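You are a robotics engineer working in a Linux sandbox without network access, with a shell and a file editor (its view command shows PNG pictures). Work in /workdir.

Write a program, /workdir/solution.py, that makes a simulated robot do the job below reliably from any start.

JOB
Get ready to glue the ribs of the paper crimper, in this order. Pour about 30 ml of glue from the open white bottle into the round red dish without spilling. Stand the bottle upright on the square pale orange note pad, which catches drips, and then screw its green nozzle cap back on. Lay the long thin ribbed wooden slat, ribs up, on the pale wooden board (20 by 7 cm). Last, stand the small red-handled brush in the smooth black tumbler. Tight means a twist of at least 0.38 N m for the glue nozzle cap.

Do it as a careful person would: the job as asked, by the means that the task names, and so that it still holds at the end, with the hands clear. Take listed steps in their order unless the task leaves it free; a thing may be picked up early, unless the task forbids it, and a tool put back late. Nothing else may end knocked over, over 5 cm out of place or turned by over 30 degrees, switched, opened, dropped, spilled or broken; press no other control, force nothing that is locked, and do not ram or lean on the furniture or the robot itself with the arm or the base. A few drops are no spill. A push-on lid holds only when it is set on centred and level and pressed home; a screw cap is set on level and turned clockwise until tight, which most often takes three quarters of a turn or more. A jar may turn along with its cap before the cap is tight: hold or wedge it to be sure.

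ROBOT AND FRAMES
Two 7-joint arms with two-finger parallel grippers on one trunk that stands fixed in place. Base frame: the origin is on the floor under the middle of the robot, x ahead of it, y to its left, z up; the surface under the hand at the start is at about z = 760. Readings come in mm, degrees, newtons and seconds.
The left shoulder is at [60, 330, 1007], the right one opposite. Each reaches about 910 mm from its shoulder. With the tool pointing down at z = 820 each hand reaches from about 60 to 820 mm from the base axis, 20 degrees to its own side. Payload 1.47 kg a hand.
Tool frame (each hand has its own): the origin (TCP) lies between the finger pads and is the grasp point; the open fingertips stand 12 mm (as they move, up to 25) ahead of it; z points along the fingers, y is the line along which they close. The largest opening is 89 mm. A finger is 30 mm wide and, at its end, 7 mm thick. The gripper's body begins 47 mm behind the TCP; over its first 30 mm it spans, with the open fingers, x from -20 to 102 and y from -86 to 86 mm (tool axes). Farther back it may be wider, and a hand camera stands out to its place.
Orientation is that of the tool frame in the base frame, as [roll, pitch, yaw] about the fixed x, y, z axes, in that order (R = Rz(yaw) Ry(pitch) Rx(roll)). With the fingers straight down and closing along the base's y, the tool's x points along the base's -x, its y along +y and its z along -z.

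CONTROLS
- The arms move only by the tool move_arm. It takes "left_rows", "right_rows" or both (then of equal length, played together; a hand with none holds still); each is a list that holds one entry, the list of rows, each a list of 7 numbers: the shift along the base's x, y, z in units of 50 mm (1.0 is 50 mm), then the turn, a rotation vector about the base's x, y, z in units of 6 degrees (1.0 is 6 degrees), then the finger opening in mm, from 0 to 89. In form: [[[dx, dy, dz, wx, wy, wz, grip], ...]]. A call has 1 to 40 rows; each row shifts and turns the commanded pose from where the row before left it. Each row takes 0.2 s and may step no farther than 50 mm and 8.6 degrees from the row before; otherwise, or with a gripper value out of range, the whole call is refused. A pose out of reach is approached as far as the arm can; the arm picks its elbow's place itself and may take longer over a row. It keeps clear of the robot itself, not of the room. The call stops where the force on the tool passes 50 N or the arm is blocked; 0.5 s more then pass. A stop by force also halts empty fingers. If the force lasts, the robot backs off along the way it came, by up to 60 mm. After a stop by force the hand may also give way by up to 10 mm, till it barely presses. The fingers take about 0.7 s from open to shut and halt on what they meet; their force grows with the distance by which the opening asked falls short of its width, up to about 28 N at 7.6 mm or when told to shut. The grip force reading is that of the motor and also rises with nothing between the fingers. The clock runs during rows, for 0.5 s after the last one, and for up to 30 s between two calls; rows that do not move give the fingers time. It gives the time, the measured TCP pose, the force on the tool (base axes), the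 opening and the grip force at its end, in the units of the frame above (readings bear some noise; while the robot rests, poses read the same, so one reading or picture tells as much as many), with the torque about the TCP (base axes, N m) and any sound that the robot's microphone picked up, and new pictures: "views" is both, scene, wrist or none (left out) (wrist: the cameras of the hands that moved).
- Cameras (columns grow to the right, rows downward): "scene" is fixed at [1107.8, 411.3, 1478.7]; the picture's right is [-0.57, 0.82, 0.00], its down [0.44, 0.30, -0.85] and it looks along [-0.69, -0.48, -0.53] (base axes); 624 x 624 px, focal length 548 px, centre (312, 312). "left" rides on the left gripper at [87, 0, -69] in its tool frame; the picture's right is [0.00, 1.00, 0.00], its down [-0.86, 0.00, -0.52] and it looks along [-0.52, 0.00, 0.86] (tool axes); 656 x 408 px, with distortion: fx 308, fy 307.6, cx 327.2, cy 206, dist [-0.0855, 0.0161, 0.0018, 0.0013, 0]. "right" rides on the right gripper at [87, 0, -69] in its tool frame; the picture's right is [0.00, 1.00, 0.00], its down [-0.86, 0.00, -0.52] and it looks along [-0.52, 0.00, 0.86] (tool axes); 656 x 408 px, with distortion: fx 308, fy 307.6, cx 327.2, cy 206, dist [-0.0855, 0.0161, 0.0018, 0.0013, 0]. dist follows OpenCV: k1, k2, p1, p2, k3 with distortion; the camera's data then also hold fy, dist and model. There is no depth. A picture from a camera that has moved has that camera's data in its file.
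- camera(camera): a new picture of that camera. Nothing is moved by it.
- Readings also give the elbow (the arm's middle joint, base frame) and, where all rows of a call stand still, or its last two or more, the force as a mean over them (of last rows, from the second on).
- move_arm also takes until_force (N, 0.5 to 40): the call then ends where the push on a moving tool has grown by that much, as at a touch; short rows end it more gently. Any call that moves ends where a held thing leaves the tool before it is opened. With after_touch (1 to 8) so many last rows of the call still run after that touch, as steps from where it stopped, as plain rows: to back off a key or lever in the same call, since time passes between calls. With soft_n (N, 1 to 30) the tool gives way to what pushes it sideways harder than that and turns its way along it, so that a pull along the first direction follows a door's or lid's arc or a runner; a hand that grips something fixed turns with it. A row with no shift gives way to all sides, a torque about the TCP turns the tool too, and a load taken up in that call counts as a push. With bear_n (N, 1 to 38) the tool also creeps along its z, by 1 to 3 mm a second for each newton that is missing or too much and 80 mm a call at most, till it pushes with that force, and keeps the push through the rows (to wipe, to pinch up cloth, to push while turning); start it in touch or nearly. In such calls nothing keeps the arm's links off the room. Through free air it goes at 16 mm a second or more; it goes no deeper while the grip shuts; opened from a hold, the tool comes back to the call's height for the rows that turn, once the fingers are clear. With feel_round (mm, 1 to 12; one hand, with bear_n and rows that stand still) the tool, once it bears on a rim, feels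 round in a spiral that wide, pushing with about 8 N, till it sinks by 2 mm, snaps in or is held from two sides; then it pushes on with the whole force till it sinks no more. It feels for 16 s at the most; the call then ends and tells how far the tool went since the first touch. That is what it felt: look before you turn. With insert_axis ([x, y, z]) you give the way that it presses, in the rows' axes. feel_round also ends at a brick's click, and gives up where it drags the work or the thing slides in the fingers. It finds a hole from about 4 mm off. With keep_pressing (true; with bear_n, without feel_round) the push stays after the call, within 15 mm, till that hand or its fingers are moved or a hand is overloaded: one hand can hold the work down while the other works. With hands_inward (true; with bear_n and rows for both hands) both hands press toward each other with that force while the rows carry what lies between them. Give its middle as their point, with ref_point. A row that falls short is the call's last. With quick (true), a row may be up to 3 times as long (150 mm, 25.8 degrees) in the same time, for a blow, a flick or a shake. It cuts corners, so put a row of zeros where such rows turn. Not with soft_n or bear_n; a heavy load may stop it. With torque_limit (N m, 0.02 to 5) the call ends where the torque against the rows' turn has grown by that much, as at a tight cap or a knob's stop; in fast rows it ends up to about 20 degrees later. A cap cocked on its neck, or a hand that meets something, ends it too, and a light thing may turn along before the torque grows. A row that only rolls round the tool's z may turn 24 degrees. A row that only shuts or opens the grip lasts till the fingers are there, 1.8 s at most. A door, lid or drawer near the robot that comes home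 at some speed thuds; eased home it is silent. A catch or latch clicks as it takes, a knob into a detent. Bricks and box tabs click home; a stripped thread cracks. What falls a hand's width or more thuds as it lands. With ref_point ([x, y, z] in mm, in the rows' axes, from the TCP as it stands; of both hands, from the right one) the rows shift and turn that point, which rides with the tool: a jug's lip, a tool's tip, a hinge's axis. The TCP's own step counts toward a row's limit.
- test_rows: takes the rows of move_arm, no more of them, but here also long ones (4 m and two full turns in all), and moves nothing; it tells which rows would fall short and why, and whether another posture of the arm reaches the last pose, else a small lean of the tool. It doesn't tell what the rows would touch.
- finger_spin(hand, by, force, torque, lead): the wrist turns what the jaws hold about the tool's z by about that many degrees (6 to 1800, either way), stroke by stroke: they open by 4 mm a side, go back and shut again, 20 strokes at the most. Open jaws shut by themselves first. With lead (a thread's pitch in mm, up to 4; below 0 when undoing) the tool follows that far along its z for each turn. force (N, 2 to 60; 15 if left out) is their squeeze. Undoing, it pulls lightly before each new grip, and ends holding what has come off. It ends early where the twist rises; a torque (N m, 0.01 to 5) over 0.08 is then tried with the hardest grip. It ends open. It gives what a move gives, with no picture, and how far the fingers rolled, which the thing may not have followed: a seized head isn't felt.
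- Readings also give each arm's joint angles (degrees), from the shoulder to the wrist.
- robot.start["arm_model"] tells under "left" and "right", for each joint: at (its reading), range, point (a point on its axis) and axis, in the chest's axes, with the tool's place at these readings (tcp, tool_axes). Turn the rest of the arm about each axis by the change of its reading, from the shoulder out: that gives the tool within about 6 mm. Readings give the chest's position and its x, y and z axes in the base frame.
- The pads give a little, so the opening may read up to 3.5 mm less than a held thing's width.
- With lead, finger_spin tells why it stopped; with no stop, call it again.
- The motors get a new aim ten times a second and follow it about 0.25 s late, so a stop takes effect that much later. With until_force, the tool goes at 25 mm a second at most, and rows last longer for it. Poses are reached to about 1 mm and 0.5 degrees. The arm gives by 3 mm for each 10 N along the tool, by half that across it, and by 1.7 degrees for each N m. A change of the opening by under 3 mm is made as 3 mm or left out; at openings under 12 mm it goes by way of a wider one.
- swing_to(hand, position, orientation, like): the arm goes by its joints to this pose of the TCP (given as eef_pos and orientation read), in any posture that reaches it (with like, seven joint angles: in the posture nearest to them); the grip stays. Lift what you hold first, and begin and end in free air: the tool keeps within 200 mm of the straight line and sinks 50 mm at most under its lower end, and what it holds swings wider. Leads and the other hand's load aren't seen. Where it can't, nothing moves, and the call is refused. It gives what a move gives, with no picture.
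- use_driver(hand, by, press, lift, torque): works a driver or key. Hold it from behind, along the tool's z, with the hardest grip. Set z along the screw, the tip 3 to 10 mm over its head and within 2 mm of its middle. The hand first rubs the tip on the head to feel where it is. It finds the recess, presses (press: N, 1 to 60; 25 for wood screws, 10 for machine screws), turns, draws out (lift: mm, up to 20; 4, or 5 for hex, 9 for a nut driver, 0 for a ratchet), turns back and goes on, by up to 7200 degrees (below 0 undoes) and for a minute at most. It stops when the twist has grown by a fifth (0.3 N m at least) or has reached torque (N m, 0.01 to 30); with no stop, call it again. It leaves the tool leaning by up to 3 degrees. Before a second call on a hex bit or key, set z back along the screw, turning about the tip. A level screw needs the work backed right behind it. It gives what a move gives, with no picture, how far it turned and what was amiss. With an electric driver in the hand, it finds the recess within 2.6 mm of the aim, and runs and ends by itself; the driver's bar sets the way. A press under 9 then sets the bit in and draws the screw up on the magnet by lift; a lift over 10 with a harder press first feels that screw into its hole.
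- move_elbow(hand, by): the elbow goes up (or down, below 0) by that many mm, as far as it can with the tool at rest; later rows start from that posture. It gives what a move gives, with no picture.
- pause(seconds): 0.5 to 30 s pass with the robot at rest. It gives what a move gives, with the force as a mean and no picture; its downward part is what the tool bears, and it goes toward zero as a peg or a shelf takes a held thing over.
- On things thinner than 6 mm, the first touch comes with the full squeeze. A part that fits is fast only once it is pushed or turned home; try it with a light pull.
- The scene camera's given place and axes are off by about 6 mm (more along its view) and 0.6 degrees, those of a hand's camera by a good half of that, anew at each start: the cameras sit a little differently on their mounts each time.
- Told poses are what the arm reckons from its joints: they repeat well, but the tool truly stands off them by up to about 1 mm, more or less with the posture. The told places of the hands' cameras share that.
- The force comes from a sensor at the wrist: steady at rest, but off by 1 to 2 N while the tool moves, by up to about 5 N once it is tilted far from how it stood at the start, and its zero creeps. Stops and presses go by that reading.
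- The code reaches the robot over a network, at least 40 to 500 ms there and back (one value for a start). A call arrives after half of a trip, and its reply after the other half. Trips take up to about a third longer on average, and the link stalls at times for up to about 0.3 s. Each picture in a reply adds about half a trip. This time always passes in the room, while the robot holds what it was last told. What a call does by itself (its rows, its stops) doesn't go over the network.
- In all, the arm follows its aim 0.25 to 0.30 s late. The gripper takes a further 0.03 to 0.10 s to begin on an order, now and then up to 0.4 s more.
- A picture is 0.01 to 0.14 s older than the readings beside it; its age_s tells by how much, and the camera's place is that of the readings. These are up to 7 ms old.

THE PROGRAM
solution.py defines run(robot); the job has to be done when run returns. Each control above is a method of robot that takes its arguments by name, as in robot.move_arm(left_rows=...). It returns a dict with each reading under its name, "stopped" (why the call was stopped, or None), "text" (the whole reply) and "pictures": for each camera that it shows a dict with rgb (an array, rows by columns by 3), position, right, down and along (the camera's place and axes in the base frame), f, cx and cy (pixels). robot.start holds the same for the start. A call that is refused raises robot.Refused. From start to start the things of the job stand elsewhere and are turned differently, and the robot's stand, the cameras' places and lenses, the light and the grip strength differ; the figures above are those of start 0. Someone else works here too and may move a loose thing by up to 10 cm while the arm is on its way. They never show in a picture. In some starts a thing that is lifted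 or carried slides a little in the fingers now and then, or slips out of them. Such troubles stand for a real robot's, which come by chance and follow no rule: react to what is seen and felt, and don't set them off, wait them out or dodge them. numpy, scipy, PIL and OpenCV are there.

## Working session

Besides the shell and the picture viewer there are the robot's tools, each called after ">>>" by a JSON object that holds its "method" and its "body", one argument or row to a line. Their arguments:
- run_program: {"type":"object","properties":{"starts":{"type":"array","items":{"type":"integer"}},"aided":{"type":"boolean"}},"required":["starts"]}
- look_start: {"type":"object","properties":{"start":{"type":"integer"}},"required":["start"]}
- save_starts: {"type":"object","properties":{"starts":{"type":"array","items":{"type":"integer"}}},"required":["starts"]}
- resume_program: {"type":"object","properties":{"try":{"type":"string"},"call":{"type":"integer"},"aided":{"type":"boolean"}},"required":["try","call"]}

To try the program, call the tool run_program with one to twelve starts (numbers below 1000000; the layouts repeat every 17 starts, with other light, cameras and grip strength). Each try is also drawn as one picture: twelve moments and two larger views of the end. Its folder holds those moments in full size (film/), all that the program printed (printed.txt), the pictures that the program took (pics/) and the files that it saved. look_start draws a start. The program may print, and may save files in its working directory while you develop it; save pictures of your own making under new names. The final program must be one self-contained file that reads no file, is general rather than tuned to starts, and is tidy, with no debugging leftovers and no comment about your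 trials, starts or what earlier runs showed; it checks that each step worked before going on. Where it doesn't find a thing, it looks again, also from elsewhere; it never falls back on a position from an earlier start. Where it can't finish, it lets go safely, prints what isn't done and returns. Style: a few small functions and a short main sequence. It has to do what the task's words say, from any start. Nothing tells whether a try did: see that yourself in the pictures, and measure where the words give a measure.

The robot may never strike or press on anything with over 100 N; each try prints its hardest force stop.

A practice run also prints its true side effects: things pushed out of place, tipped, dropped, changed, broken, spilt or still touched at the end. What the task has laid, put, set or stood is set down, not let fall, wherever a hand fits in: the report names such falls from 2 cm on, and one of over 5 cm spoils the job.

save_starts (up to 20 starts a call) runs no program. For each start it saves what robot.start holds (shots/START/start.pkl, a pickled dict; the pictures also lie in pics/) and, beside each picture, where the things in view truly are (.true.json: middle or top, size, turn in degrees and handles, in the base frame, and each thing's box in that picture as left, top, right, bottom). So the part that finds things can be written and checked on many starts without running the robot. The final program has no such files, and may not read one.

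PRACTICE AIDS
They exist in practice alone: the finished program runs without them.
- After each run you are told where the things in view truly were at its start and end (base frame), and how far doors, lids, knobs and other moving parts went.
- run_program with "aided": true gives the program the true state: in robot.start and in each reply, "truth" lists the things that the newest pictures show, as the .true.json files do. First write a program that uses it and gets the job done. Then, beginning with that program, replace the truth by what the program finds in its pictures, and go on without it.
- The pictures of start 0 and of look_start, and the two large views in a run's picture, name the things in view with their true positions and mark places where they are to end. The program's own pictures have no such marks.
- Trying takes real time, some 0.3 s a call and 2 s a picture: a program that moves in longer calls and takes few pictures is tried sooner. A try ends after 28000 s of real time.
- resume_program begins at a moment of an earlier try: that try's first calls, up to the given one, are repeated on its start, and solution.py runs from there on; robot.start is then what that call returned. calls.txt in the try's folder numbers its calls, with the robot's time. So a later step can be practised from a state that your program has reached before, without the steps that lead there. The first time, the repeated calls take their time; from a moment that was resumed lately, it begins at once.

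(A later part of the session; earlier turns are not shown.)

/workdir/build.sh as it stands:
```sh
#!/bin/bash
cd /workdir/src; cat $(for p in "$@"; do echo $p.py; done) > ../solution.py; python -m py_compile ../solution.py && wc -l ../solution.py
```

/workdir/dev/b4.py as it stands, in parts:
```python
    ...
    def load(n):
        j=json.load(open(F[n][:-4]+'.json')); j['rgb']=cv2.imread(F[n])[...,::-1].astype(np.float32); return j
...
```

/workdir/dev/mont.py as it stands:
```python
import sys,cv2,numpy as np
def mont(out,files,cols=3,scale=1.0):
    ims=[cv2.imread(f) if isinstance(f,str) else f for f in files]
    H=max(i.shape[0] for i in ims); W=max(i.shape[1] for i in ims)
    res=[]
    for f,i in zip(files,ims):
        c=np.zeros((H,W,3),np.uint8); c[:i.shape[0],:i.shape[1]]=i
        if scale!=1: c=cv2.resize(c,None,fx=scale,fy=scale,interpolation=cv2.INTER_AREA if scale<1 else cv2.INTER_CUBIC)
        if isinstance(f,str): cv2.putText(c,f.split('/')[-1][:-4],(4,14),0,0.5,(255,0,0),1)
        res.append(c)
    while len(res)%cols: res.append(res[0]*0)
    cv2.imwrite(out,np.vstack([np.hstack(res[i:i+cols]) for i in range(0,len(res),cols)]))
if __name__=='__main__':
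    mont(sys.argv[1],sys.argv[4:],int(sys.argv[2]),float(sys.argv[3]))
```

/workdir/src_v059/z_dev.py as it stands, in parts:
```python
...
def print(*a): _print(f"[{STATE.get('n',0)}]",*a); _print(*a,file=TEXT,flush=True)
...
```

>>> {"method": "run_program", "body": {
  "starts": [647,648,649,650]
}}

```text
start 647: the program ran to its end; ended at 678 s after 329 calls; force stops 0; side effects: none; picture: runs/064_start647/film.png
truly, at the start (base frame, mm): white glue bottle middle [512.0, 51.0, 823.0], turned -71.0 degrees; glue dish middle [390.0, 359.0, 783.0], turned -168.0 degrees; sticky notes middle [358.0, 28.0, 765.0], turned 13.0 degrees; three-rib crimper slat middle [626.0, -251.0, 762.0], turned -100.0 degrees; scrap board middle [460.0, -284.0, 766.0], turned 17.0 degrees; glue brush middle [282.0, -240.0, 765.0], turned 78.0 degrees; black tumbler middle [716.0, 84.0, 823.0], turned 50.0 degrees; glue nozzle cap middle [410.0, -50.0, 783.0], turned 90.0 degrees; stapler arm middle [535.0, 272.0, 801.0], turned to -0.0 degrees (shut 0.0, open 9.0)
truly, at the end (base frame, mm): white glue bottle middle [357.0, 23.0, 833.0], turned -101.0 degrees; glue dish middle [390.0, 359.0, 783.0], turned -168.0 degrees; sticky notes middle [359.0, 29.0, 765.0], turned 13.0 degrees; three-rib crimper slat middle [461.0, -283.0, 774.0], turned 17.0 degrees; scrap board middle [460.0, -284.0, 766.0], turned 17.0 degrees; glue brush middle [716.0, 105.0, 847.0], turned 67.0 degrees; black tumbler middle [716.0, 84.0, 823.0], turned 50.0 degrees; glue stick cap middle [430.0, 480.0, 842.0], turned 90.0 degrees; glue stick middle [430.0, 480.0, 804.0], turned 90.0 degrees; bone folder middle [340.0, 530.0, 763.0], turned 90.0 degrees; finished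 prop bag middle [500.0, -600.0, 783.0]; yardstick middle [270.0, 650.0, 761.0], turned 90.0 degrees; spring clamp arm middle [382.0, 699.0, 773.0], turned to -0.0 degrees (shut 0.0, open 36.0); spring clamp middle [413.0, 695.0, 773.0], turned 90.0 degrees; stapler arm middle [535.0, 272.0, 801.0], turned to -0.0 degrees (shut 0.0, open 9.0); stapler middle [535.0, 270.0, 776.0], turned 98.0 degrees
truly, parts that move: stapler arm turns from 0 (shut) to 9 (open) degrees: -0 at the start, -0 to -0 on the way, -0 at the end; binder clip handle turns from 0 (shut) to 42 (open) degrees: -0 at the start, -0 to -0 on the way, -0 at the end; binder clip handle turns from 0 (shut) to 42 (open) degrees: -0 at the start, -0 to -0 on the way, -0 at the end; spring clamp arm turns from 0 (shut) to 36 (open) degrees: -0 at the start, -0 to -0 on the way, -0 at the end; binder clip handle turns from 0 (shut) to 42 (open) degrees: -0 at the start, -0 to -0 on the way, -0 at the end
Done, with about 31 ml of glue in the dish.

start 648: the program ran to its end; ended at 1632 s after 728 calls; force stops 0; side effects: tumbler tipped; tumbler was pushed out of place; picture: runs/064_start648/film.png
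truly, at the start (base frame, mm): white glue bottle middle [696.0, 71.0, 823.0], turned 165.0 degrees; glue dish middle [310.0, 55.0, 783.0], turned -45.0 degrees; sticky notes middle [356.0, -150.0, 765.0], turned -145.0 degrees; three-rib crimper slat middle [642.0, -54.0, 762.0], turned 169.0 degrees; scrap board middle [602.0, -236.0, 766.0], turned 78.0 degrees; glue brush middle [409.0, -345.0, 765.0], turned 140.0 degrees; black tumbler middle [510.0, 76.0, 823.0], turned 175.0 degrees; glue nozzle cap middle [460.0, -50.0, 783.0], turned 90.0 degrees
truly, at the end (base frame, mm): white glue bottle middle [358.0, -155.0, 833.0], turned 157.0 degrees; glue dish middle [309.0, 55.0, 783.0], turned -44.0 degrees; sticky notes middle [357.0, -150.0, 765.0], turned -145.0 degrees; three-rib crimper slat middle [601.0, -229.0, 774.0], turned -103.0 degrees; scrap board middle [602.0, -236.0, 766.0], turned 78.0 degrees; glue brush middle [409.0, -345.0, 765.0], turned 140.0 degrees; black tumbler middle [423.0, 70.0, 796.0], turned 104.0 degrees; glue stick cap middle [480.0, 480.0, 842.0], turned 90.0 degrees; glue stick middle [480.0, 480.0, 804.0], turned 90.0 degrees; bone folder middle [390.0, 530.0, 763.0], turned 90.0 degrees; yardstick middle [320.0, 650.0, 761.0], turned 90.0 degrees; spring clamp arm middle [432.0, 699.0, 773.0], turned to -0.0 degrees (shut 0.0, open 36.0); finished prop bag middle [550.0, -600.0, 783.0]; glue nozzle cap middle [358.0, -155.0, 907.0], turned -162.0 degrees; spring clamp middle [463.0, 695.0, 773.0], turned 90.0 degrees
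truly, parts that move: stapler arm turns from 0 (shut) to 9 (open) degrees: -0 at the start, -0 to -0 on the way, -0 at the end; binder clip handle turns from 0 (shut) to 42 (open) degrees: -0 at the start, -0 to -0 on the way, -0 at the end; binder clip handle turns from 0 (shut) to 42 (open) degrees: -0 at the start, -0 to -0 on the way, -0 at the end; binder clip handle turns from 0 (shut) to 42 (open) degrees: -0 at the start, -0 to -0 on the way, -0 at the end; spring clamp arm turns from 0 (shut) to 36 (open) degrees: -0 at the start, -0 to -0 on the way, -0 at the end; left glasses arm turns from 0 (shut) to 72 (open) degrees: 0 at the start, 0 to 0 on the way, 0 at the end
Beginning again: the tumbler was not found.
Beginning again: the tumbler was not found.
Beginning again: the tumbler was not found.
Beginning again: the tumbler was not found.
Beginning again: the tumbler was not found.
Beginning again: the tumbler was not found.
Beginning again: the tumbler was not found.
Beginning again: the tumbler was not found.
Beginning again: the tumbler was not found.
Beginning again: the tumbler was not found.
Beginning again: the tumbler was not found.
Beginning again: the tumbler was not found.
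Beginning again: the tumbler was not found.
Beginning again: the tumbler was not found.
Beginning again: the tumbler was not found.
Beginning again: the tumbler was not found.
Beginning again: the tumbler was not found.
Not done: stand the brush in the tumbler

start 649: the program ran to its end; ended at 598 s after 330 calls; force stops 0; side effects: none; picture: runs/064_start649/film.png
truly, at the start (base frame, mm): white glue bottle middle [763.0, 146.0, 823.0], turned -82.0 degrees; glue dish middle [456.0, 304.0, 783.0], turned -159.0 degrees; sticky notes middle [455.0, 165.0, 765.0], turned -6.0 degrees; three-rib crimper slat middle [731.0, -294.0, 762.0], turned -100.0 degrees; scrap board middle [610.0, -298.0, 766.0], turned 89.0 degrees; glue brush middle [519.0, -258.0, 765.0], turned 106.0 degrees; black tumbler middle [586.0, -121.0, 823.0], turned 169.0 degrees; glue nozzle cap middle [460.0, -100.0, 783.0], turned 90.0 degrees
truly, at the end (base frame, mm): white glue bottle middle [455.0, 164.0, 833.0], turned -129.0 degrees; glue dish middle [456.0, 304.0, 783.0], turned -159.0 degrees; sticky notes middle [455.0, 165.0, 765.0], turned -6.0 degrees; three-rib crimper slat middle [607.0, -317.0, 774.0], turned -91.0 degrees; scrap board middle [610.0, -298.0, 766.0], turned 89.0 degrees; glue brush middle [595.0, -105.0, 847.0], turned 41.0 degrees; black tumbler middle [586.0, -121.0, 823.0], turned 169.0 degrees; glue stick cap middle [480.0, 430.0, 842.0], turned 90.0 degrees; glue stick middle [480.0, 430.0, 804.0], turned 90.0 degrees; bone folder middle [390.0, 480.0, 763.0], turned 90.0 degrees; yardstick middle [320.0, 600.0, 761.0], turned 90.0 degrees; spring clamp arm middle [432.0, 649.0, 773.0], turned to -0.0 degrees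 (shut 0.0, open 36.0); spring clamp middle [463.0, 645.0, 773.0], turned 90.0 degrees; glue nozzle cap middle [455.0, 164.0, 907.0], turned -164.0 degrees; finished prop bag middle [550.0, -650.0, 783.0]
truly, parts that move: stapler arm turns from 0 (shut) to 9 (open) degrees: -0 at the start, -0 to -0 on the way, -0 at the end; binder clip handle turns from 0 (shut) to 42 (open) degrees: -0 at the start, -0 to -0 on the way, -0 at the end; binder clip handle turns from 0 (shut) to 42 (open) degrees: -0 at the start, -0 to -0 on the way, -0 at the end; spring clamp arm turns from 0 (shut) to 36 (open) degrees: -0 at the start, -0 to -0 on the way, -0 at the end; binder clip handle turns from 0 (shut) to 42 (open) degrees: -0 at the start, -0 to -0 on the way, -0 at the end; left glasses arm turns from 0 (shut) to 72 (open) degrees: 0 at the start, 0 to 0 on the way, 0 at the end
Done, with about 31 ml of glue in the dish.

start 650: the program ran to its end; ended at 748 s after 367 calls; force stops 0; side effects: none; picture: runs/064_start650/film.png
truly, at the start (base frame, mm): white glue bottle middle [524.0, 4.0, 823.0], turned -23.0 degrees; glue dish middle [346.0, 260.0, 783.0], turned -112.0 degrees; sticky notes middle [348.0, 133.0, 765.0], turned -125.0 degrees; three-rib crimper slat middle [641.0, -245.0, 762.0], turned -90.0 degrees; scrap board middle [508.0, -302.0, 766.0], turned 61.0 degrees; glue brush middle [323.0, -260.0, 765.0], turned 93.0 degrees; black tumbler middle [731.0, 127.0, 823.0], turned -14.0 degrees; glue nozzle cap middle [410.0, -50.0, 783.0], turned 90.0 degrees; stapler arm middle [535.0, 272.0, 801.0], turned to -0.0 degrees (shut 0.0, open 9.0); stapler middle [535.0, 270.0, 776.0], turned 98.0 degrees
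truly, at the end (base frame, mm): white glue bottle middle [346.0, 134.0, 833.0], turned -115.0 degrees; glue dish middle [346.0, 260.0, 783.0], turned -112.0 degrees; sticky notes middle [349.0, 133.0, 765.0], turned -126.0 degrees; three-rib crimper slat middle [507.0, -303.0, 774.0], turned -119.0 degrees; scrap board middle [508.0, -302.0, 766.0], turned 61.0 degrees; glue brush middle [731.0, 129.0, 848.0], turned -58.0 degrees; black tumbler middle [731.0, 127.0, 823.0], turned -14.0 degrees; glue stick cap middle [430.0, 480.0, 842.0], turned 90.0 degrees; glue stick middle [430.0, 480.0, 804.0], turned 90.0 degrees; bone folder middle [340.0, 530.0, 763.0], turned 90.0 degrees; finished prop bag middle [500.0, -600.0, 783.0]; yardstick middle [270.0, 650.0, 761.0], turned 90.0 degrees; spring clamp arm middle [382.0, 699.0, 773.0], turned to -0.0 degrees (shut 0.0, open 36.0); spring clamp middle [413.0, 695.0, 773.0], turned 90.0 degrees; glue nozzle cap middle [346.0, 134.0, 907.0], turned -173.0 degrees; stapler arm middle [535.0, 272.0, 801.0], turned to -0.0 degrees (shut 0.0, open 9.0)
truly, parts that move: stapler arm turns from 0 (shut) to 9 (open) degrees: -0 at the start, -0 to -0 on the way, -0 at the end; binder clip handle turns from 0 (shut) to 42 (open) degrees: -0 at the start, -0 to -0 on the way, -0 at the end; binder clip handle turns from 0 (shut) to 42 (open) degrees: -0 at the start, -0 to -0 on the way, -0 at the end; left glasses arm turns from 0 (shut) to 72 (open) degrees: 0 at the start, 0 to 0 on the way, 0 at the end; spring clamp arm turns from 0 (shut) to 36 (open) degrees: -0 at the start, -0 to -0 on the way, -0 at the end; binder clip handle turns from 0 (shut) to 42 (open) degrees: -0 at the start, -0 to -0 on the way, -0 at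 the end
Beginning again: the slat is not where it was.
Done, with about 31 ml of glue in the dish.
```

View /workdir/runs/064_start648/film.png

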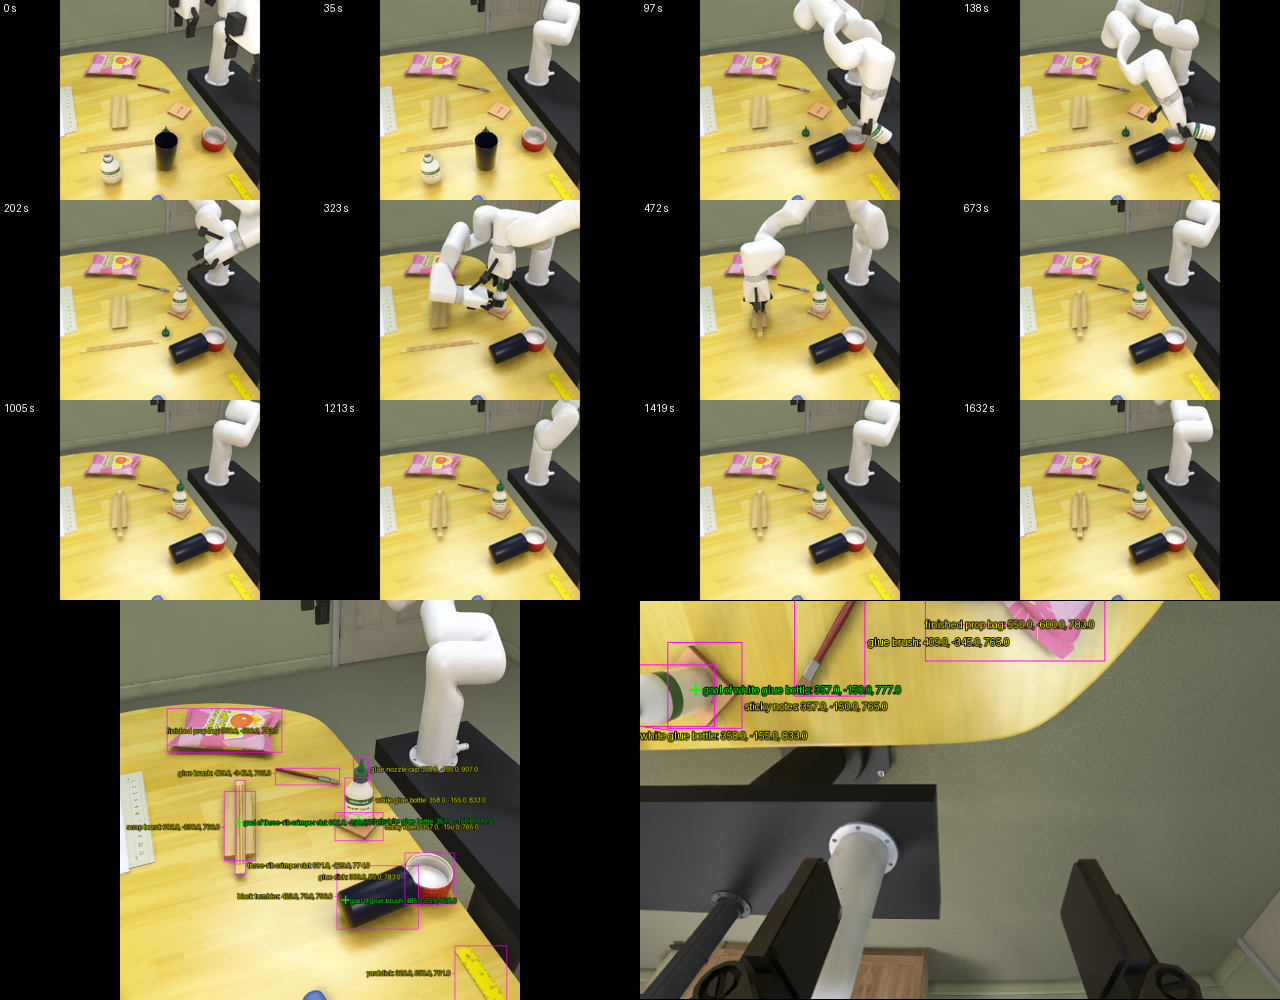

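```bash
cd /workdir && ls runs/064_start648 runs/064_start648/film && ls runs/064_start648/pics | wc -l && cut -c1-200 runs/064_start648/calls.txt | sed -n 1,200p; ls dev
```

```text
runs/064_start648:
calls.txt
film
film.png
pics
printed.txt
solution.py

runs/064_start648/film:
00_0s.png
01_35s.png
02_97s.png
03_138s.png
04_202s.png
05_323s.png
06_472s.png
07_673s.png
08_1005s.png
09_1213s.png
10_1419s.png
11_1632s.png
520
1 4.4 s swing_to
2 4.9 s camera
3 9.6 s swing_to
4 10.0 s camera
5 12.1 s swing_to
6 12.5 s camera
7 14.5 s swing_to
8 14.9 s camera
9 17.0 s swing_to
10 17.3 s camera
11 19.5 s swing_to
12 19.9 s camera
13 22.2 s swing_to
14 22.6 s camera
15 24.6 s swing_to
16 25.0 s camera
17 27.0 s swing_to
18 27.4 s camera
19 30.0 s swing_to
20 30.4 s camera
21 32.6 s swing_to
22 35.3 s swing_to
23 68.5 s swing_to
24 68.9 s camera
25 71.3 s move_arm
26 71.6 s camera
27 73.4 s move_arm
28 73.8 s camera
29 75.4 s move_arm
30 75.7 s camera
31 77.3 s move_arm
32 79.4 s move_arm
33 81.7 s move_arm
34 82.0 s camera
35 86.4 s move_arm
36 89.3 s move_arm
37 89.7 s camera
38 91.2 s move_arm
39 91.6 s camera
40 92.2 s camera
41 94.3 s move_arm
42 94.7 s camera
43 96.7 s move_arm
44 97.0 s camera
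45 98.8 s move_arm
46 99.1 s camera
47 101.0 s move_arm
48 101.3 s camera
49 103.2 s move_arm
50 103.6 s camera
51 105.5 s move_arm
52 105.8 s camera
53 107.8 s move_arm
54 108.2 s camera
55 110.0 s move_arm
56 110.3 s camera
57 112.3 s move_arm
58 112.6 s camera
59 114.6 s move_arm
60 115.0 s camera
61 117.0 s move_arm
62 117.3 s camera
63 119.2 s move_arm
64 119.6 s camera
65 121.4 s move_arm
66 121.7 s camera
67 123.7 s move_arm
68 124.0 s camera
69 125.8 s move_arm
70 126.2 s camera
71 128.0 s move_arm
72 128.4 s camera
73 130.3 s move_arm
74 130.7 s camera
75 132.7 s move_arm
76 133.1 s camera
77 134.9 s move_arm
78 135.2 s camera
79 137.2 s move_arm
80 137.5 s camera
81 138.9 s move_arm
82 139.3 s camera
83 140.8 s move_arm
84 141.2 s camera
85 142.8 s move_arm
86 143.2 s camera
87 144.6 s move_arm
88 144.9 s camera
89 146.5 s move_arm
90 146.8 s camera
91 148.3 s move_arm
92 148.6 s camera
93 150.2 s move_arm
94 150.5 s camera
95 152.1 s move_arm
96 152.4 s camera
97 154.0 s move_arm
98 154.3 s camera
99 155.9 s move_arm
100 156.2 s camera
101 157.6 s move_arm
102 158.0 s camera
103 160.5 s move_arm
104 171.4 s pause
105 172.8 s move_arm
106 175.8 s move_arm
107 177.3 s move_arm
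108 180.8 s move_arm
109 185.4 s swing_to
110 185.7 s camera
111 186.4 s camera
112 189.9 s move_arm
113 192.1 s move_arm
114 192.4 s camera
115 194.2 s move_arm
116 195.9 s move_arm
117 199.6 s swing_to
118 201.4 s move_arm
119 202.4 s move_arm
120 206.0 s swing_to
121 208.2 s swing_to
122 208.6 s camera
123 212.3 s swing_to
124 212.7 s camera
125 214.5 s swing_to
126 214.9 s camera
127 216.8 s swing_to
128 217.1 s camera
129 219.2 s swing_to
130 219.5 s camera
131 222.3 s swing_to
132 222.7 s camera
133 224.8 s swing_to
134 225.2 s camera
135 227.3 s swing_to
136 227.7 s camera
137 229.7 s swing_to
138 230.0 s camera
139 232.5 s swing_to
140 232.8 s camera
141 235.2 s swing_to
142 237.1 s swing_to
143 269.9 s swing_to
144 270.2 s camera
145 272.5 s move_arm
146 272.8 s camera
147 274.4 s move_arm
148 274.8 s camera
149 276.4 s move_arm
150 276.7 s camera
151 278.3 s move_arm
152 280.1 s move_arm
153 282.4 s move_arm
154 284.5 s move_arm
155 284.8 s camera
156 286.3 s move_arm
157 286.7 s camera
158 288.1 s move_arm
159 290.6 s move_arm
160 291.9 s move_arm
161 293.6 s move_arm
162 294.7 s move_arm
163 296.3 s move_arm
164 298.5 s swing_to
165 304.6 s swing_to
166 304.9 s camera
167 307.4 s move_arm
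168 307.8 s camera
169 309.4 s move_arm
170 309.7 s camera
171 311.3 s move_arm
172 311.6 s camera
173 313.2 s move_arm
174 315.3 s move_arm
175 315.7 s camera
176 320.0 s swing_to
177 323.1 s move_arm
178 324.2 s move_arm
179 326.1 s move_arm
180 330.8 s move_arm
181 332.5 s move_arm
182 335.8 s move_arm
183 336.9 s move_arm
184 338.2 s move_arm
185 342.7 s move_arm
186 344.4 s move_arm
187 347.9 s move_arm
188 349.0 s move_arm
189 350.5 s move_arm
190 355.2 s move_arm
191 356.5 s move_arm
192 359.6 s move_arm
193 361.4 s move_arm
194 362.9 s move_arm
195 364.2 s move_arm
196 366.3 s move_arm
197 367.3 s move_arm
198 368.9 s move_arm
199 371.8 s swing_to
200 373.3 s move_arm
b1.py
b10.py
b2.py
b3.py
b4.pkl
b4.py
b5.py
b6.py
b7.py
b8.py
b9.py
base.py
c1.py
c2.py
c3.py
cam.py
chk.py
e1.py
e2.py
e3.py
e4.py
ed.py
ends.py
f1.py
f2.py
fake.py
g1.py
g2.py
g5.py
g6.py
k1.py
k10.py
k11.py
k2.py
k3.py
k4.py
k5.py
k6.py
k7.py
k8.py
k9.py
kin.py
lg.py
m1.py
mont.py
p1.py
p10.py
p2.py
p3.py
p4.py
p5.py
p6.py
p7.py
p8.py
p9.py
pc.py
plot.py
r.py
s1.py
s2.py
sc.py
st.py
t1.py
t2.py
t3.py
u1.py
u2.py
u3.py
u4.py
u5.py
v0.py
v1.py
v10.py
v2.py
v3.py
v4.py
v5.py
v6.py
v7.py
v8.py
v9.py
w1.py
w10.py
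w11.pkl
w11.py
w12.py
w13.py
w14.py
w2.py
w3.py
w4.py
w5.py
w6.py
w8.py
w9.py
```

```bash
cd /workdir && cat dev/pc.py && ls runs/064_start648/pics | head -50 && python dev/pc.py 064_start648 3 0.65 24,26,28,30,34,37,39,40,42
```

```text
"""pc.py RUNDIR cols scale call,call,...: montage of the pictures of these camera calls."""
import sys,glob,cv2
sys.path.insert(0,'/workdir/dev')
from mont import mont
def files(run):
    d=glob.glob(f'/workdir/runs/{run}')[0]
    calls=[int(l.split()[0]) for l in open(d+'/calls.txt') if l.split()[-1]=='camera']
    F=[f for f in sorted(glob.glob(d+'/pics/*.png')) if not f.split('/')[-1].startswith('000_')]
    assert len(F)==len(calls),(len(F),len(calls))
    return dict(zip(calls,F))
if __name__=='__main__':
    F=files(sys.argv[1]); ims=[]
    for n in map(int,sys.argv[4].split(',')):
        im=cv2.imread(F[n]); cv2.putText(im,f"{n} {F[n].split('_')[-1][:-4]}",(4,22),0,0.8,(255,0,0),2); ims.append(im)
    mont('/workdir/my/m.png',ims,int(sys.argv[2]),float(sys.argv[3]))
000_left.json
000_left.png
000_right.json
000_right.png
000_scene.json
000_scene.png
002_left.json
002_left.png
005_right.json
005_right.png
007_left.json
007_left.png
009_right.json
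009_right.png
012_left.json
012_left.png
014_right.json
014_right.png
017_left.json
017_left.png
019_right.json
019_right.png
022_left.json
022_left.png
025_right.json
025_right.png
031_right.json
031_right.png
033_right.json
033_right.png
035_right.json
035_right.png
038_right.json
038_right.png
043_right.json
043_right.png
047_right.json
047_right.png
049_right.json
049_right.png
051_right.json
051_right.png
053_right.json
053_right.png
056_right.json
056_right.png
058_right.json
058_right.png
060_right.json
060_right.png
```

View /workdir/my/m.png

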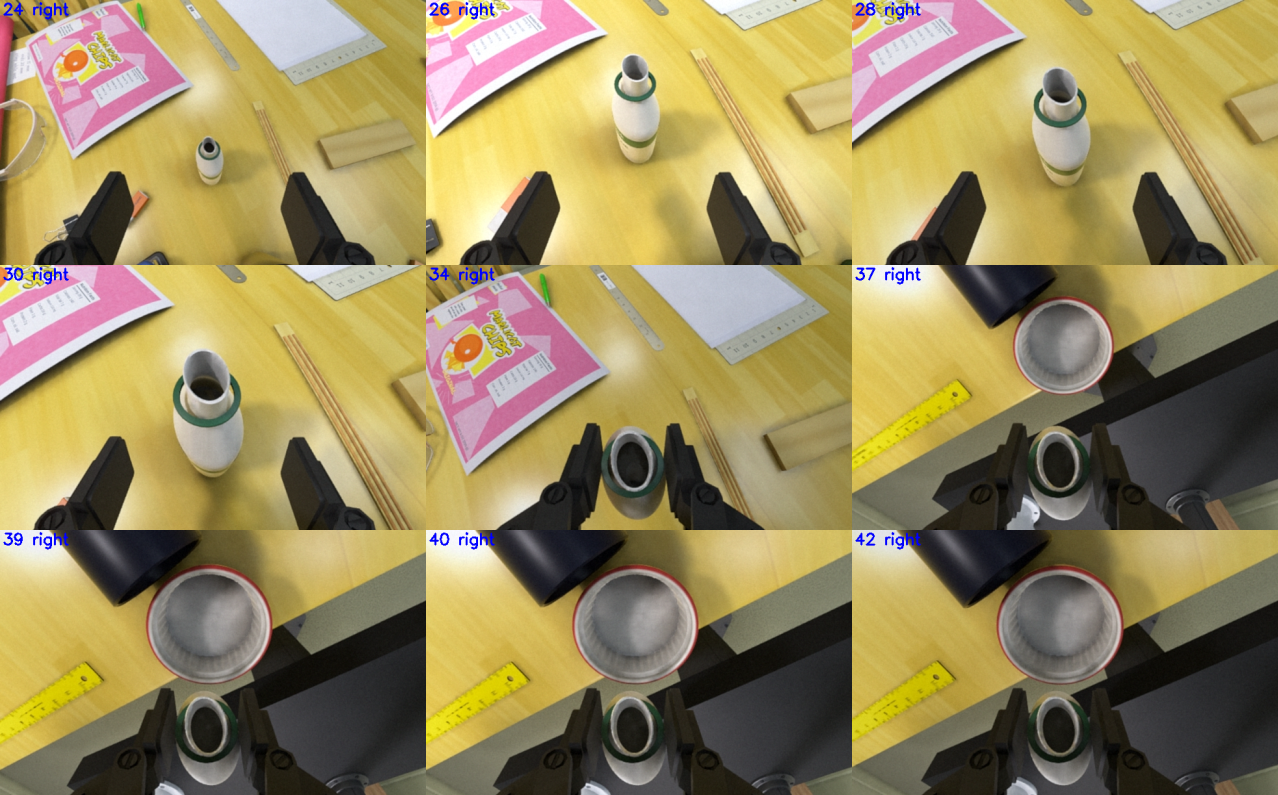

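```bash
cd /workdir && cat b.sh; ls src; for n in 031 033 035 038 043 047 049; do python -c "
import json,numpy as np
d=json.load(open('runs/064_start648/pics/${n}_right.json')); print('$n',{k:(np.round(v,2).tolist() if isinstance(v,list) else v) for k,v in d.items() if k in ('position','right','down','along')})"; done
cat > solution.py <<'E'
def run(robot):
    s=robot.start
    for k in ("time","right_eef_pos","right_orientation","right_width","right_joint angles","right_elbow","right_contact_force"): print(k,s.get(k))
    print(s["text"][:1500])
    robot.camera(camera="scene")
E
```

```text
#!/bin/bash
cd /workdir; ./build.sh a_geometry b_planner c_vision d_bot e_routes f_steps "$@"
a_geometry.py
b_planner.py
c_vision.py
d_bot.py
dev_log.py
e_routes.py
f_steps.py
x10.py
x11.py
x12.py
x3.py
x4.py
x5.py
x6.py
x7.py
x8.py
x9.py
z_dev.py
031 {'position': [614.1, 110.0, 1122.2], 'right': [-0.44, -0.9, -0.0], 'down': [-0.82, 0.4, -0.41], 'along': [0.36, -0.18, -0.91]}
033 {'position': [617.0, 115.5, 984.5], 'right': [-0.49, -0.87, -0.0], 'down': [-0.8, 0.45, -0.4], 'along': [0.35, -0.2, -0.92]}
035 {'position': [643.3, 102.8, 965.7], 'right': [-0.51, -0.86, -0.0], 'down': [-0.78, 0.47, -0.4], 'along': [0.35, -0.21, -0.92]}
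038 {'position': [662.7, 90.4, 948.9], 'right': [-0.49, -0.87, 0.0], 'down': [-0.79, 0.45, -0.41], 'along': [0.36, -0.21, -0.91]}
043 {'position': [688.8, 73.6, 1077.8], 'right': [-0.49, -0.87, -0.0], 'down': [-0.8, 0.45, -0.4], 'along': [0.35, -0.19, -0.92]}
047 {'position': [353.8, 28.6, 981.7], 'right': [-0.5, -0.86, -0.01], 'down': [-0.75, 0.43, 0.5], 'along': [-0.43, 0.26, -0.86]}
049 {'position': [353.3, 29.3, 941.2], 'right': [-0.51, -0.86, 0.0], 'down': [-0.75, 0.44, 0.5], 'along': [-0.43, 0.25, -0.87]}
```

>>> {"method": "resume_program", "body": {
  "try": "064_start648",
  "call": 33
}}

```text
start 648: the program ran to its end; ended at 82 s after 1 calls; force stops 0; side effects: glue bottle is still touched; picture: runs/065_start648/film.png
truly, at the start (base frame, mm): white glue bottle middle [696.0, 71.0, 823.0], turned 165.0 degrees; glue dish middle [310.0, 55.0, 783.0], turned -45.0 degrees; sticky notes middle [356.0, -150.0, 765.0], turned -145.0 degrees; three-rib crimper slat middle [642.0, -54.0, 762.0], turned 169.0 degrees; scrap board middle [602.0, -236.0, 766.0], turned 78.0 degrees; glue brush middle [409.0, -345.0, 765.0], turned 140.0 degrees; black tumbler middle [510.0, 76.0, 823.0], turned 175.0 degrees; glue nozzle cap middle [460.0, -50.0, 783.0], turned 90.0 degrees
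truly, at the end (base frame, mm): white glue bottle middle [698.0, 70.0, 932.0], turned 161.0 degrees; glue dish middle [310.0, 55.0, 783.0], turned -45.0 degrees; sticky notes middle [356.0, -150.0, 765.0], turned -145.0 degrees; three-rib crimper slat middle [642.0, -54.0, 762.0], turned 169.0 degrees; scrap board middle [602.0, -236.0, 766.0], turned 78.0 degrees; glue brush middle [409.0, -345.0, 765.0], turned 140.0 degrees; black tumbler middle [510.0, 76.0, 823.0], turned 175.0 degrees; eraser middle [690.0, 220.0, 766.0], turned 120.0 degrees; stapler arm middle [585.0, 272.0, 801.0], turned to -0.0 degrees (shut 0.0, open 9.0); glue stick cap middle [480.0, 480.0, 842.0], turned 90.0 degrees; stapler middle [585.0, 270.0, 776.0], turned 98.0 degrees; binder clip handle middle [705.0, 332.0, 779.0], turned to -0.0 degrees (shut 0.0, open 42.0); glue nozzle cap middle [460.0, -50.0, 783.0], turned 90.0 degrees; binder clip middle [704.0, 334.0, 767.0], turned -170.0 degrees; glue stick middle [480.0, 480.0, 804.0], turned 90.0 degrees; bone folder middle [390.0, 530.0, 763.0], turned 90.0 degrees
truly, parts that move: stapler arm turns from 0 (shut) to 9 (open) degrees: -0 at the start, -0 to -0 on the way, -0 at the end; binder clip handle turns from 0 (shut) to 42 (open) degrees: -0 at the start, -0 to -0 on the way, -0 at the end; binder clip handle turns from 0 (shut) to 42 (open) degrees: -0 at the start, -0 to -0 on the way, -0 at the end; binder clip handle turns from 0 (shut) to 42 (open) degrees: -0 at the start, -0 to -0 on the way, -0 at the end; spring clamp arm turns from 0 (shut) to 36 (open) degrees: -0 at the start, -0 to -0 on the way, -0 at the end
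time 81.7
right_eef_pos [694.3, 71.1, 965.5]
right_orientation [-179.5, -54.8, -29.9]
right_width 39.3
right_joint angles [22.4, 59.0, 50.6, 58.2, -97.3, 86.7, 101.5]
right_elbow [293.1, -190.1, 1128.9]
right_contact_force [1.0, 1.5, 2.2]
time: 81.7
left_eef_pos: [330.1, 499.8, 1100.1]
left_orientation: [-179.8, 0.1, 0.0]
left_contact_force: [-0.6, -0.1, 0.0]
left_torque: [0.02, -0.09, 0.0]
left_width: 88.8
left_grip_force: 0.0
left_joint angles: [53.6, -61.1, -43.8, 119.1, -39.8, 108.6, 13.9]
left_elbow: [-52.0, 543.1, 1182.1]
right_eef_pos: [694.3, 71.1, 965.5]
right_orientation: [-179.5, -54.8, -29.9]
right_contact_force: [1.0, 1.5, 2.2]
right_torque: [0.01, 0.46, -0.24]
right_width: 39.3
right_grip_force: 28.5
right_joint angles: [22.4, 59.0, 50.6, 58.2, -97.3, 86.7, 101.5]
right_elbow: [293.1, -190.1, 1128.9]
right joints allow a turn about the tool's z of: [70.0, -270.0]
chest position: [0.2, 0.1, 1006.9]
chest axes: [[1.0, 0.0, 0.0], [0.0, 1.0, 0.0], [0.0, 0.0, 1.0]]
```

>>> {"method": "resume_program", "body": {
  "try": "064_start648",
  "call": 35
}}

```text
start 648: the program ran to its end; ended at 87 s after 1 calls; force stops 0; side effects: tumbler tipped; tumbler was pushed out of place; glue bottle is still touched; picture: runs/066_start648/film.png
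truly, at the start (base frame, mm): white glue bottle middle [696.0, 71.0, 823.0], turned 165.0 degrees; glue dish middle [310.0, 55.0, 783.0], turned -45.0 degrees; sticky notes middle [356.0, -150.0, 765.0], turned -145.0 degrees; three-rib crimper slat middle [642.0, -54.0, 762.0], turned 169.0 degrees; scrap board middle [602.0, -236.0, 766.0], turned 78.0 degrees; glue brush middle [409.0, -345.0, 765.0], turned 140.0 degrees; black tumbler middle [510.0, 76.0, 823.0], turned 175.0 degrees; glue nozzle cap middle [460.0, -50.0, 783.0], turned 90.0 degrees
truly, at the end (base frame, mm): white glue bottle middle [302.0, 63.0, 971.0], turned 160.0 degrees; glue dish middle [309.0, 55.0, 783.0], turned -44.0 degrees; sticky notes middle [356.0, -150.0, 765.0], turned -145.0 degrees; three-rib crimper slat middle [642.0, -54.0, 762.0], turned 169.0 degrees; scrap board middle [602.0, -236.0, 766.0], turned 78.0 degrees; glue brush middle [409.0, -345.0, 765.0], turned 140.0 degrees; black tumbler middle [423.0, 70.0, 796.0], turned 104.0 degrees; glue nozzle cap middle [460.0, -50.0, 783.0], turned 90.0 degrees; bone folder middle [390.0, 530.0, 763.0], turned 90.0 degrees; yardstick middle [320.0, 650.0, 761.0], turned 90.0 degrees; spring clamp arm middle [432.0, 699.0, 773.0], turned to -0.0 degrees (shut 0.0, open 36.0); spring clamp middle [463.0, 695.0, 773.0], turned 90.0 degrees; stapler arm middle [585.0, 272.0, 801.0], turned to -0.0 degrees (shut 0.0, open 9.0); stapler middle [585.0, 270.0, 776.0], turned 98.0 degrees
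truly, parts that move: stapler arm turns from 0 (shut) to 9 (open) degrees: -0 at the start, -0 to -0 on the way, -0 at the end; spring clamp arm turns from 0 (shut) to 36 (open) degrees: -0 at the start, -0 to -0 on the way, -0 at the end
time 86.4
right_eef_pos [298.4, 64.9, 1005.4]
right_orientation [-179.7, -56.3, -30.4]
right_width 39.3
right_joint angles [20.4, 27.3, 75.0, 108.4, -66.6, 109.3, 137.5]
right_elbow [179.1, -231.1, 1260.9]
right_contact_force [1.1, 1.6, 2.1]
time: 86.4
left_eef_pos: [330.2, 499.8, 1100.1]
left_orientation: [-179.8, 0.1, 0.0]
left_contact_force: [-0.5, -0.4, -0.2]
left_torque: [0.06, -0.07, 0.0]
left_width: 88.8
left_grip_force: 0.0
left_joint angles: [53.6, -61.0, -43.8, 119.1, -39.8, 108.6, 13.9]
left_elbow: [-52.0, 543.1, 1182.1]
right_eef_pos: [298.4, 64.9, 1005.4]
right_orientation: [-179.7, -56.3, -30.4]
right_contact_force: [1.1, 1.6, 2.1]
right_torque: [0.0, 0.47, -0.26]
right_width: 39.3
right_grip_force: 28.5
right_joint angles: [20.4, 27.3, 75.0, 108.4, -66.6, 109.3, 137.5]
right_elbow: [179.1, -231.1, 1260.9]
right joints allow a turn about the tool's z of: [40.0, -310.0]
chest position: [0.3, 0.2, 1006.9]
chest axes: [[1.0, 0.0, -0.0001], [0.0, 1.0, -0.0001], [0.0001, 0.0001, 1.0]]
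```

```bash
cd /workdir && ./b.sh && cmp solution.py solution_v059.py && cat dev/ed.py && ls -t dev/*.py | head -20 && grep -l bottle_route dev/*.py && cat dev/p10.py | head -60 && cat dev/base.py | head -60
```

```text
1431 ../solution.py
def sub(path, *pairs):
    path='/workdir/src/'+path+'.py'; s=open(path).read()
    for a,b in pairs:
        assert s.count(a)==1,(path,a,s.count(a))
        s=s.replace(a,b)
    open(path,'w').write(s)
def cut(path,start,end,new):
    path='/workdir/src/'+path+'.py'; s=open(path).read()
    i=s.index(start); j=s.index(end,i) if end else len(s)
    open(path,'w').write(s[:i]+new+s[j:])
dev/b10.py
dev/b4.py
dev/b9.py
dev/b8.py
dev/b7.py
dev/b6.py
dev/b5.py
dev/b3.py
dev/b2.py
dev/b1.py
dev/k11.py
dev/k10.py
dev/k9.py
dev/k8.py
dev/k7.py
dev/k6.py
dev/k5.py
dev/k4.py
dev/k3.py
dev/k2.py
dev/p10.py
dev/p2.py
dev/p3.py
dev/p4.py
from p4 import *
def cap_route2(bot,hold):
    def route(heading,side):
        seat=bot.things['bottle'].raised(CAP_SEAT).facing(hold.heading+side)
        r=transfer(bot,'cap',Pose(0*UP,upright(heading))@CAP_GRASP,150,[],0,0)
        return r._replace(carry=r.carry+[seat.raised(30)@CAP_GRASP,seat@CAP_GRASP],leave=[seat.facing(hold.heading+side+t)@CAP_GRASP for t in(45,-45)])
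    return route,{'heading':HEADINGS,'side':[0,180]}
for s in map(int,sys.argv[1:]):
    b=setup(s); t=b.things
    r,o=bottle_route(b,True); pl=show('bottle',lambda:b.plans(HANDS,r,o,handled='bottle',into='dish',count=1500))
    R=r(**pl.choice); h=pl.hand; put(b,h,pl.first,40); walk(b,h,R.take+R.carry[:-2]); b.held['bottle']=Held(h,R.grasp)
    r,o=bottle_route(b,False); pl=b.plans([h],r,o,swing=False,handled='bottle')[0]
    t['bottle']=t['pad'].raised(10).facing(pl.choice['stand']-b.held['bottle'].grasp.heading); repark(b)
    print(s,'pad',t['pad'].position[:2].round(),'cap',t['cap'].position[:2].round(),'yaw',round(t['bottle'].yaw))
    for hand in HANDS:
        for side in(0,180):
            try:
                route,options=hold_route(b,[side]); plan=b.plans([hand],route,options,count=400,handled='bottle')[0]
            except Trouble: continue
            hold=route(**plan.choice).take[-1]; c=[]
            for f in(lambda:b.plans([other_hand(hand)],*screw_route(b,hold),beside=plan.last,**AT_NECK),
                     lambda:b.plans([other_hand(hand)],*cap_route2(b,hold),beside=plan.last,handled='cap',into='bottle',opening=50,room=15)):
                try: c.append(round(f()[0].cost,1))
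                except Trouble: c.append(None)
            print('    ',hand,side,round(wrap(hold.heading)),'hold',round(plan.cost,1),'screw, fetch',c)
import numpy as np, cv2, time, pickle
from scipy.spatial.transform import Rotation as Rot
UP=np.array([0,0,1.])
def toolR(heading,pitch,flip=False,roll=0):
    """z along heading, pitched down by pitch (90 = straight down); camera (tool +x) above / ahead unless flip"""
    h=np.array([np.cos(np.radians(heading)),np.sin(np.radians(heading)),0])
    p=np.radians(pitch)
    z=np.cos(p)*h-np.sin(p)*UP
    x=np.sin(p)*h+np.cos(p)*UP
    if flip: x=-x
    R=np.column_stack([x,np.cross(z,x),z])
    return R@Rot.from_euler('z',roll,degrees=True).as_matrix()
class Bot:
    def __init__(s,robot):
        s.r=robot; s.last=dict(robot.start); s.grip={h:robot.start[h+'_width'] if robot.start[h+'_width']<88 else 89 for h in('left','right')}
        s.truth={}
        s.note(robot.start)
    def note(s,rep):
        s.last.update(rep)
        t=rep.get('truth')
        if t:
            for x in (t['things'] if isinstance(t,dict) else t): s.truth[x['name']]=x
        return rep
    def pose(s,h):
        return np.array(s.last[h+'_eef_pos'],float),Rot.from_euler('xyz',s.last[h+'_orientation'],degrees=True).as_matrix()
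    def rows(s,h,p1,R1,step=45,turn=8):
        p0,R0=s.pose(h)
        d=np.asarray(p1,float)-p0; w=Rot.from_matrix(R1@R0.T).as_rotvec(degrees=True)
        n=max(1,int(np.ceil(max(np.linalg.norm(d)/step,np.linalg.norm(w)/turn))))
        return [list(d/n/50)+list(w/n/6)+[s.grip[h]]]*n
    def go(s,h,p1,R1=None,step=45,turn=8,**k):
        if R1 is None: R1=s.pose(h)[1]
        rows=s.rows(h,p1,R1,step,turn)
        for i in range(0,len(rows),40):
            rep=s.note(s.r.move_arm(**{h+'_rows':[[list(map(float,r)) for r in rows[i:i+40]]]},**k))
            if rep['stopped']: print('STOP',rep['stopped']); break
        return rep
    def jaw(s,h,g,**k):
        s.grip[h]=g
        return s.note(s.r.move_arm(**{h+'_rows':[[[0,0,0,0,0,0,g]]]},**k))
    def swing(s,h,p,R,like=None):
        k={} if like is None else {'like':[float(a) for a in like]}
        return s.note(s.r.swing_to(hand=h,position=[float(a) for a in p],orientation=[float(a) for a in Rot.from_matrix(R).as_euler('xyz',degrees=True)],**k))
    def pic(s,c):
        return s.note(s.r.camera(camera=c))['pictures'][c]
    def aim(s,h,target,dist,R,**k):
        """put the camera at dist from target, looking at it (a little above the image centre)"""
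        cam=R@np.array([87,0,-69.]); d=R@np.array([-0.35,0,0.937])
        return s.go(h,np.asarray(target)-d*dist-cam,R,**k)
```

```bash
cd /workdir && cat dev/p4.py dev/fake.py; ls shots | tr '\n' ' '
```

```text
from fake import *
exec(source('a_geometry','b_planner','c_vision','d_bot','e_routes','f_steps'))
def put(b,h,joints,w=None):
    b.reading[h+'_joint angles']=joints; t=b.arms[h].forward(joints[None])[0]
    b.reading[h+'_eef_pos']=t.position[0]; b.reading[h+'_orientation']=Rotation.from_matrix(t.axes[0]).as_euler('xyz',degrees=True)
    if w: b.reading[h+'_width']=w
def walk(b,h,poses):
    j=b.joints(h)[None]
    for g in poses:
        s=b.arms[h].forward(j)[0]; tr=turn_between(s.axes[0],g.axes)
        for k in np.linspace(0,1,14)[1:]:
            j,_=b.arms[h].follow(j,Pose(s.position+k*(g.position-s.position),(turn_matrix(k*tr)@s.axes[0])[None]),3)
    put(b,h,j[0])
def setup(s,jit=0):
    b=Bot(Robot(s)); T=truth(s)
    for k,n in NAMES.items():
        x=T[k]; b.things[n]=Pose(np.array([*x['centre'][:2],760.]),upright(x['yaw']))
    b.parked={}
    for h,sg in(('left',1),('right',-1)):
        pl=b.plans([h],lambda hd:Route([Pose(PARKING*[1,sg,1.],attitude(hd,90))]),{'hd':[0]},count=200)[0]
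        put(b,h,pl.first); b.parked[h]=pl.first
    return b
def show(tag,f):
    t=time.time()
    try:
        pl=f()[0]; print(f'  {tag:7s} {time.time()-t:.1f}s cost {pl.cost:.2f} {pl.hand}',{k:int(v) for k,v in pl.choice.items()},pl.first.round().astype(int)); return pl
    except Trouble as e: print('  ',tag,'FAIL',time.time()-t)
def repark(b):
    b.held.clear()
    for h in HANDS: put(b,h,b.parked[h],OPEN)
def layout(s):
    b=setup(s); t=b.things; print(s)
    r,o=bottle_route(b,True); pl=show('bottle',lambda:b.plans(HANDS,r,o,handled='bottle',into='dish',count=1500))
    if pl:
        R=r(**pl.choice); h=pl.hand; put(b,h,pl.first,40); walk(b,h,R.take+R.carry[:-2]); b.held['bottle']=Held(h,R.grasp)
        r,o=bottle_route(b,False); pl=show('stand',lambda:b.plans([h],r,o,swing=False,handled='bottle'))
    if pl:
        walk(b,h,r(**pl.choice).carry); g=other_hand(h)
        show('look',lambda:b.plans([g],*lookout_route(b,g,t['pad'].raised(10).position),count=400))
    t['bottle']=t['pad'].raised(10).facing(pl.choice['stand']-b.held['bottle'].grasp.heading if pl else 0); repark(b)
    r,o=hold_route(b); pl=show('hold',lambda:plan_holds(b))
    if pl:
        h=pl.hand; g=other_hand(h)
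        show('cap',lambda:b.plans([g],*cap_route(b),opening=56,handled='cap'))
        put(b,h,pl.first,40); walk(b,h,r(**pl.choice).take)
        show('cap2',lambda:b.plans([g],*cap_route(b),opening=56,handled='cap'))
        t.pop('cap'); show('screw',lambda:b.plans([g],*screw_route(b,b.pose(h)),handled='bottle',opening=40,room=15))
    repark(b)
    show('slat',lambda:b.plans(HANDS,*slat_route(b),opening=36,handled='slat'))
    for d in(0,180):
        t['brush']=t['brush'].facing(t['brush'].yaw+d); r,o=brush_route(b); repark(b)
        pl=show('brush',lambda:b.plans(HANDS,r,o,opening=36,into='tumbler',handled='brush'))
        if pl:
            R=r(**pl.choice); h=pl.hand; put(b,h,pl.first,16); walk(b,h,R.take+R.carry); b.held['brush']=Held(h,R.grasp); g=other_hand(h)
            show('look',lambda:b.plans([g],*lookout_route(b,g,t['tumbler'].raised(125).position),count=400))
if __name__=='__main__':
    for s in map(int,sys.argv[1:]): layout(s)
import sys,pickle,json,time
sys.path.insert(0,'/workdir/dev')
import numpy as np
NAMES={'white glue bottle':'bottle','glue nozzle cap':'cap','glue dish':'dish','sticky notes':'pad','three-rib crimper slat':'slat','scrap board':'board','glue brush':'brush','black tumbler':'tumbler'}
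def truth(s):
    T={}
    for c in('scene','left','right'):
        for x in json.load(open(f'/workdir/shots/{s}/pics/000_{c}.true.json'))['things']: T[x['name']]=x
    return T
class Robot:
    class Refused(Exception): pass
    def __init__(s,n): s.start=pickle.load(open(f'/workdir/shots/{n}/start.pkl','rb'))
def source(*parts):
    return ''.join(open(f'/workdir/src/{p}.py').read() for p in parts)
0 1 10 11 12 13 14 15 16 2 3 4 5 6 7 8 9 
```

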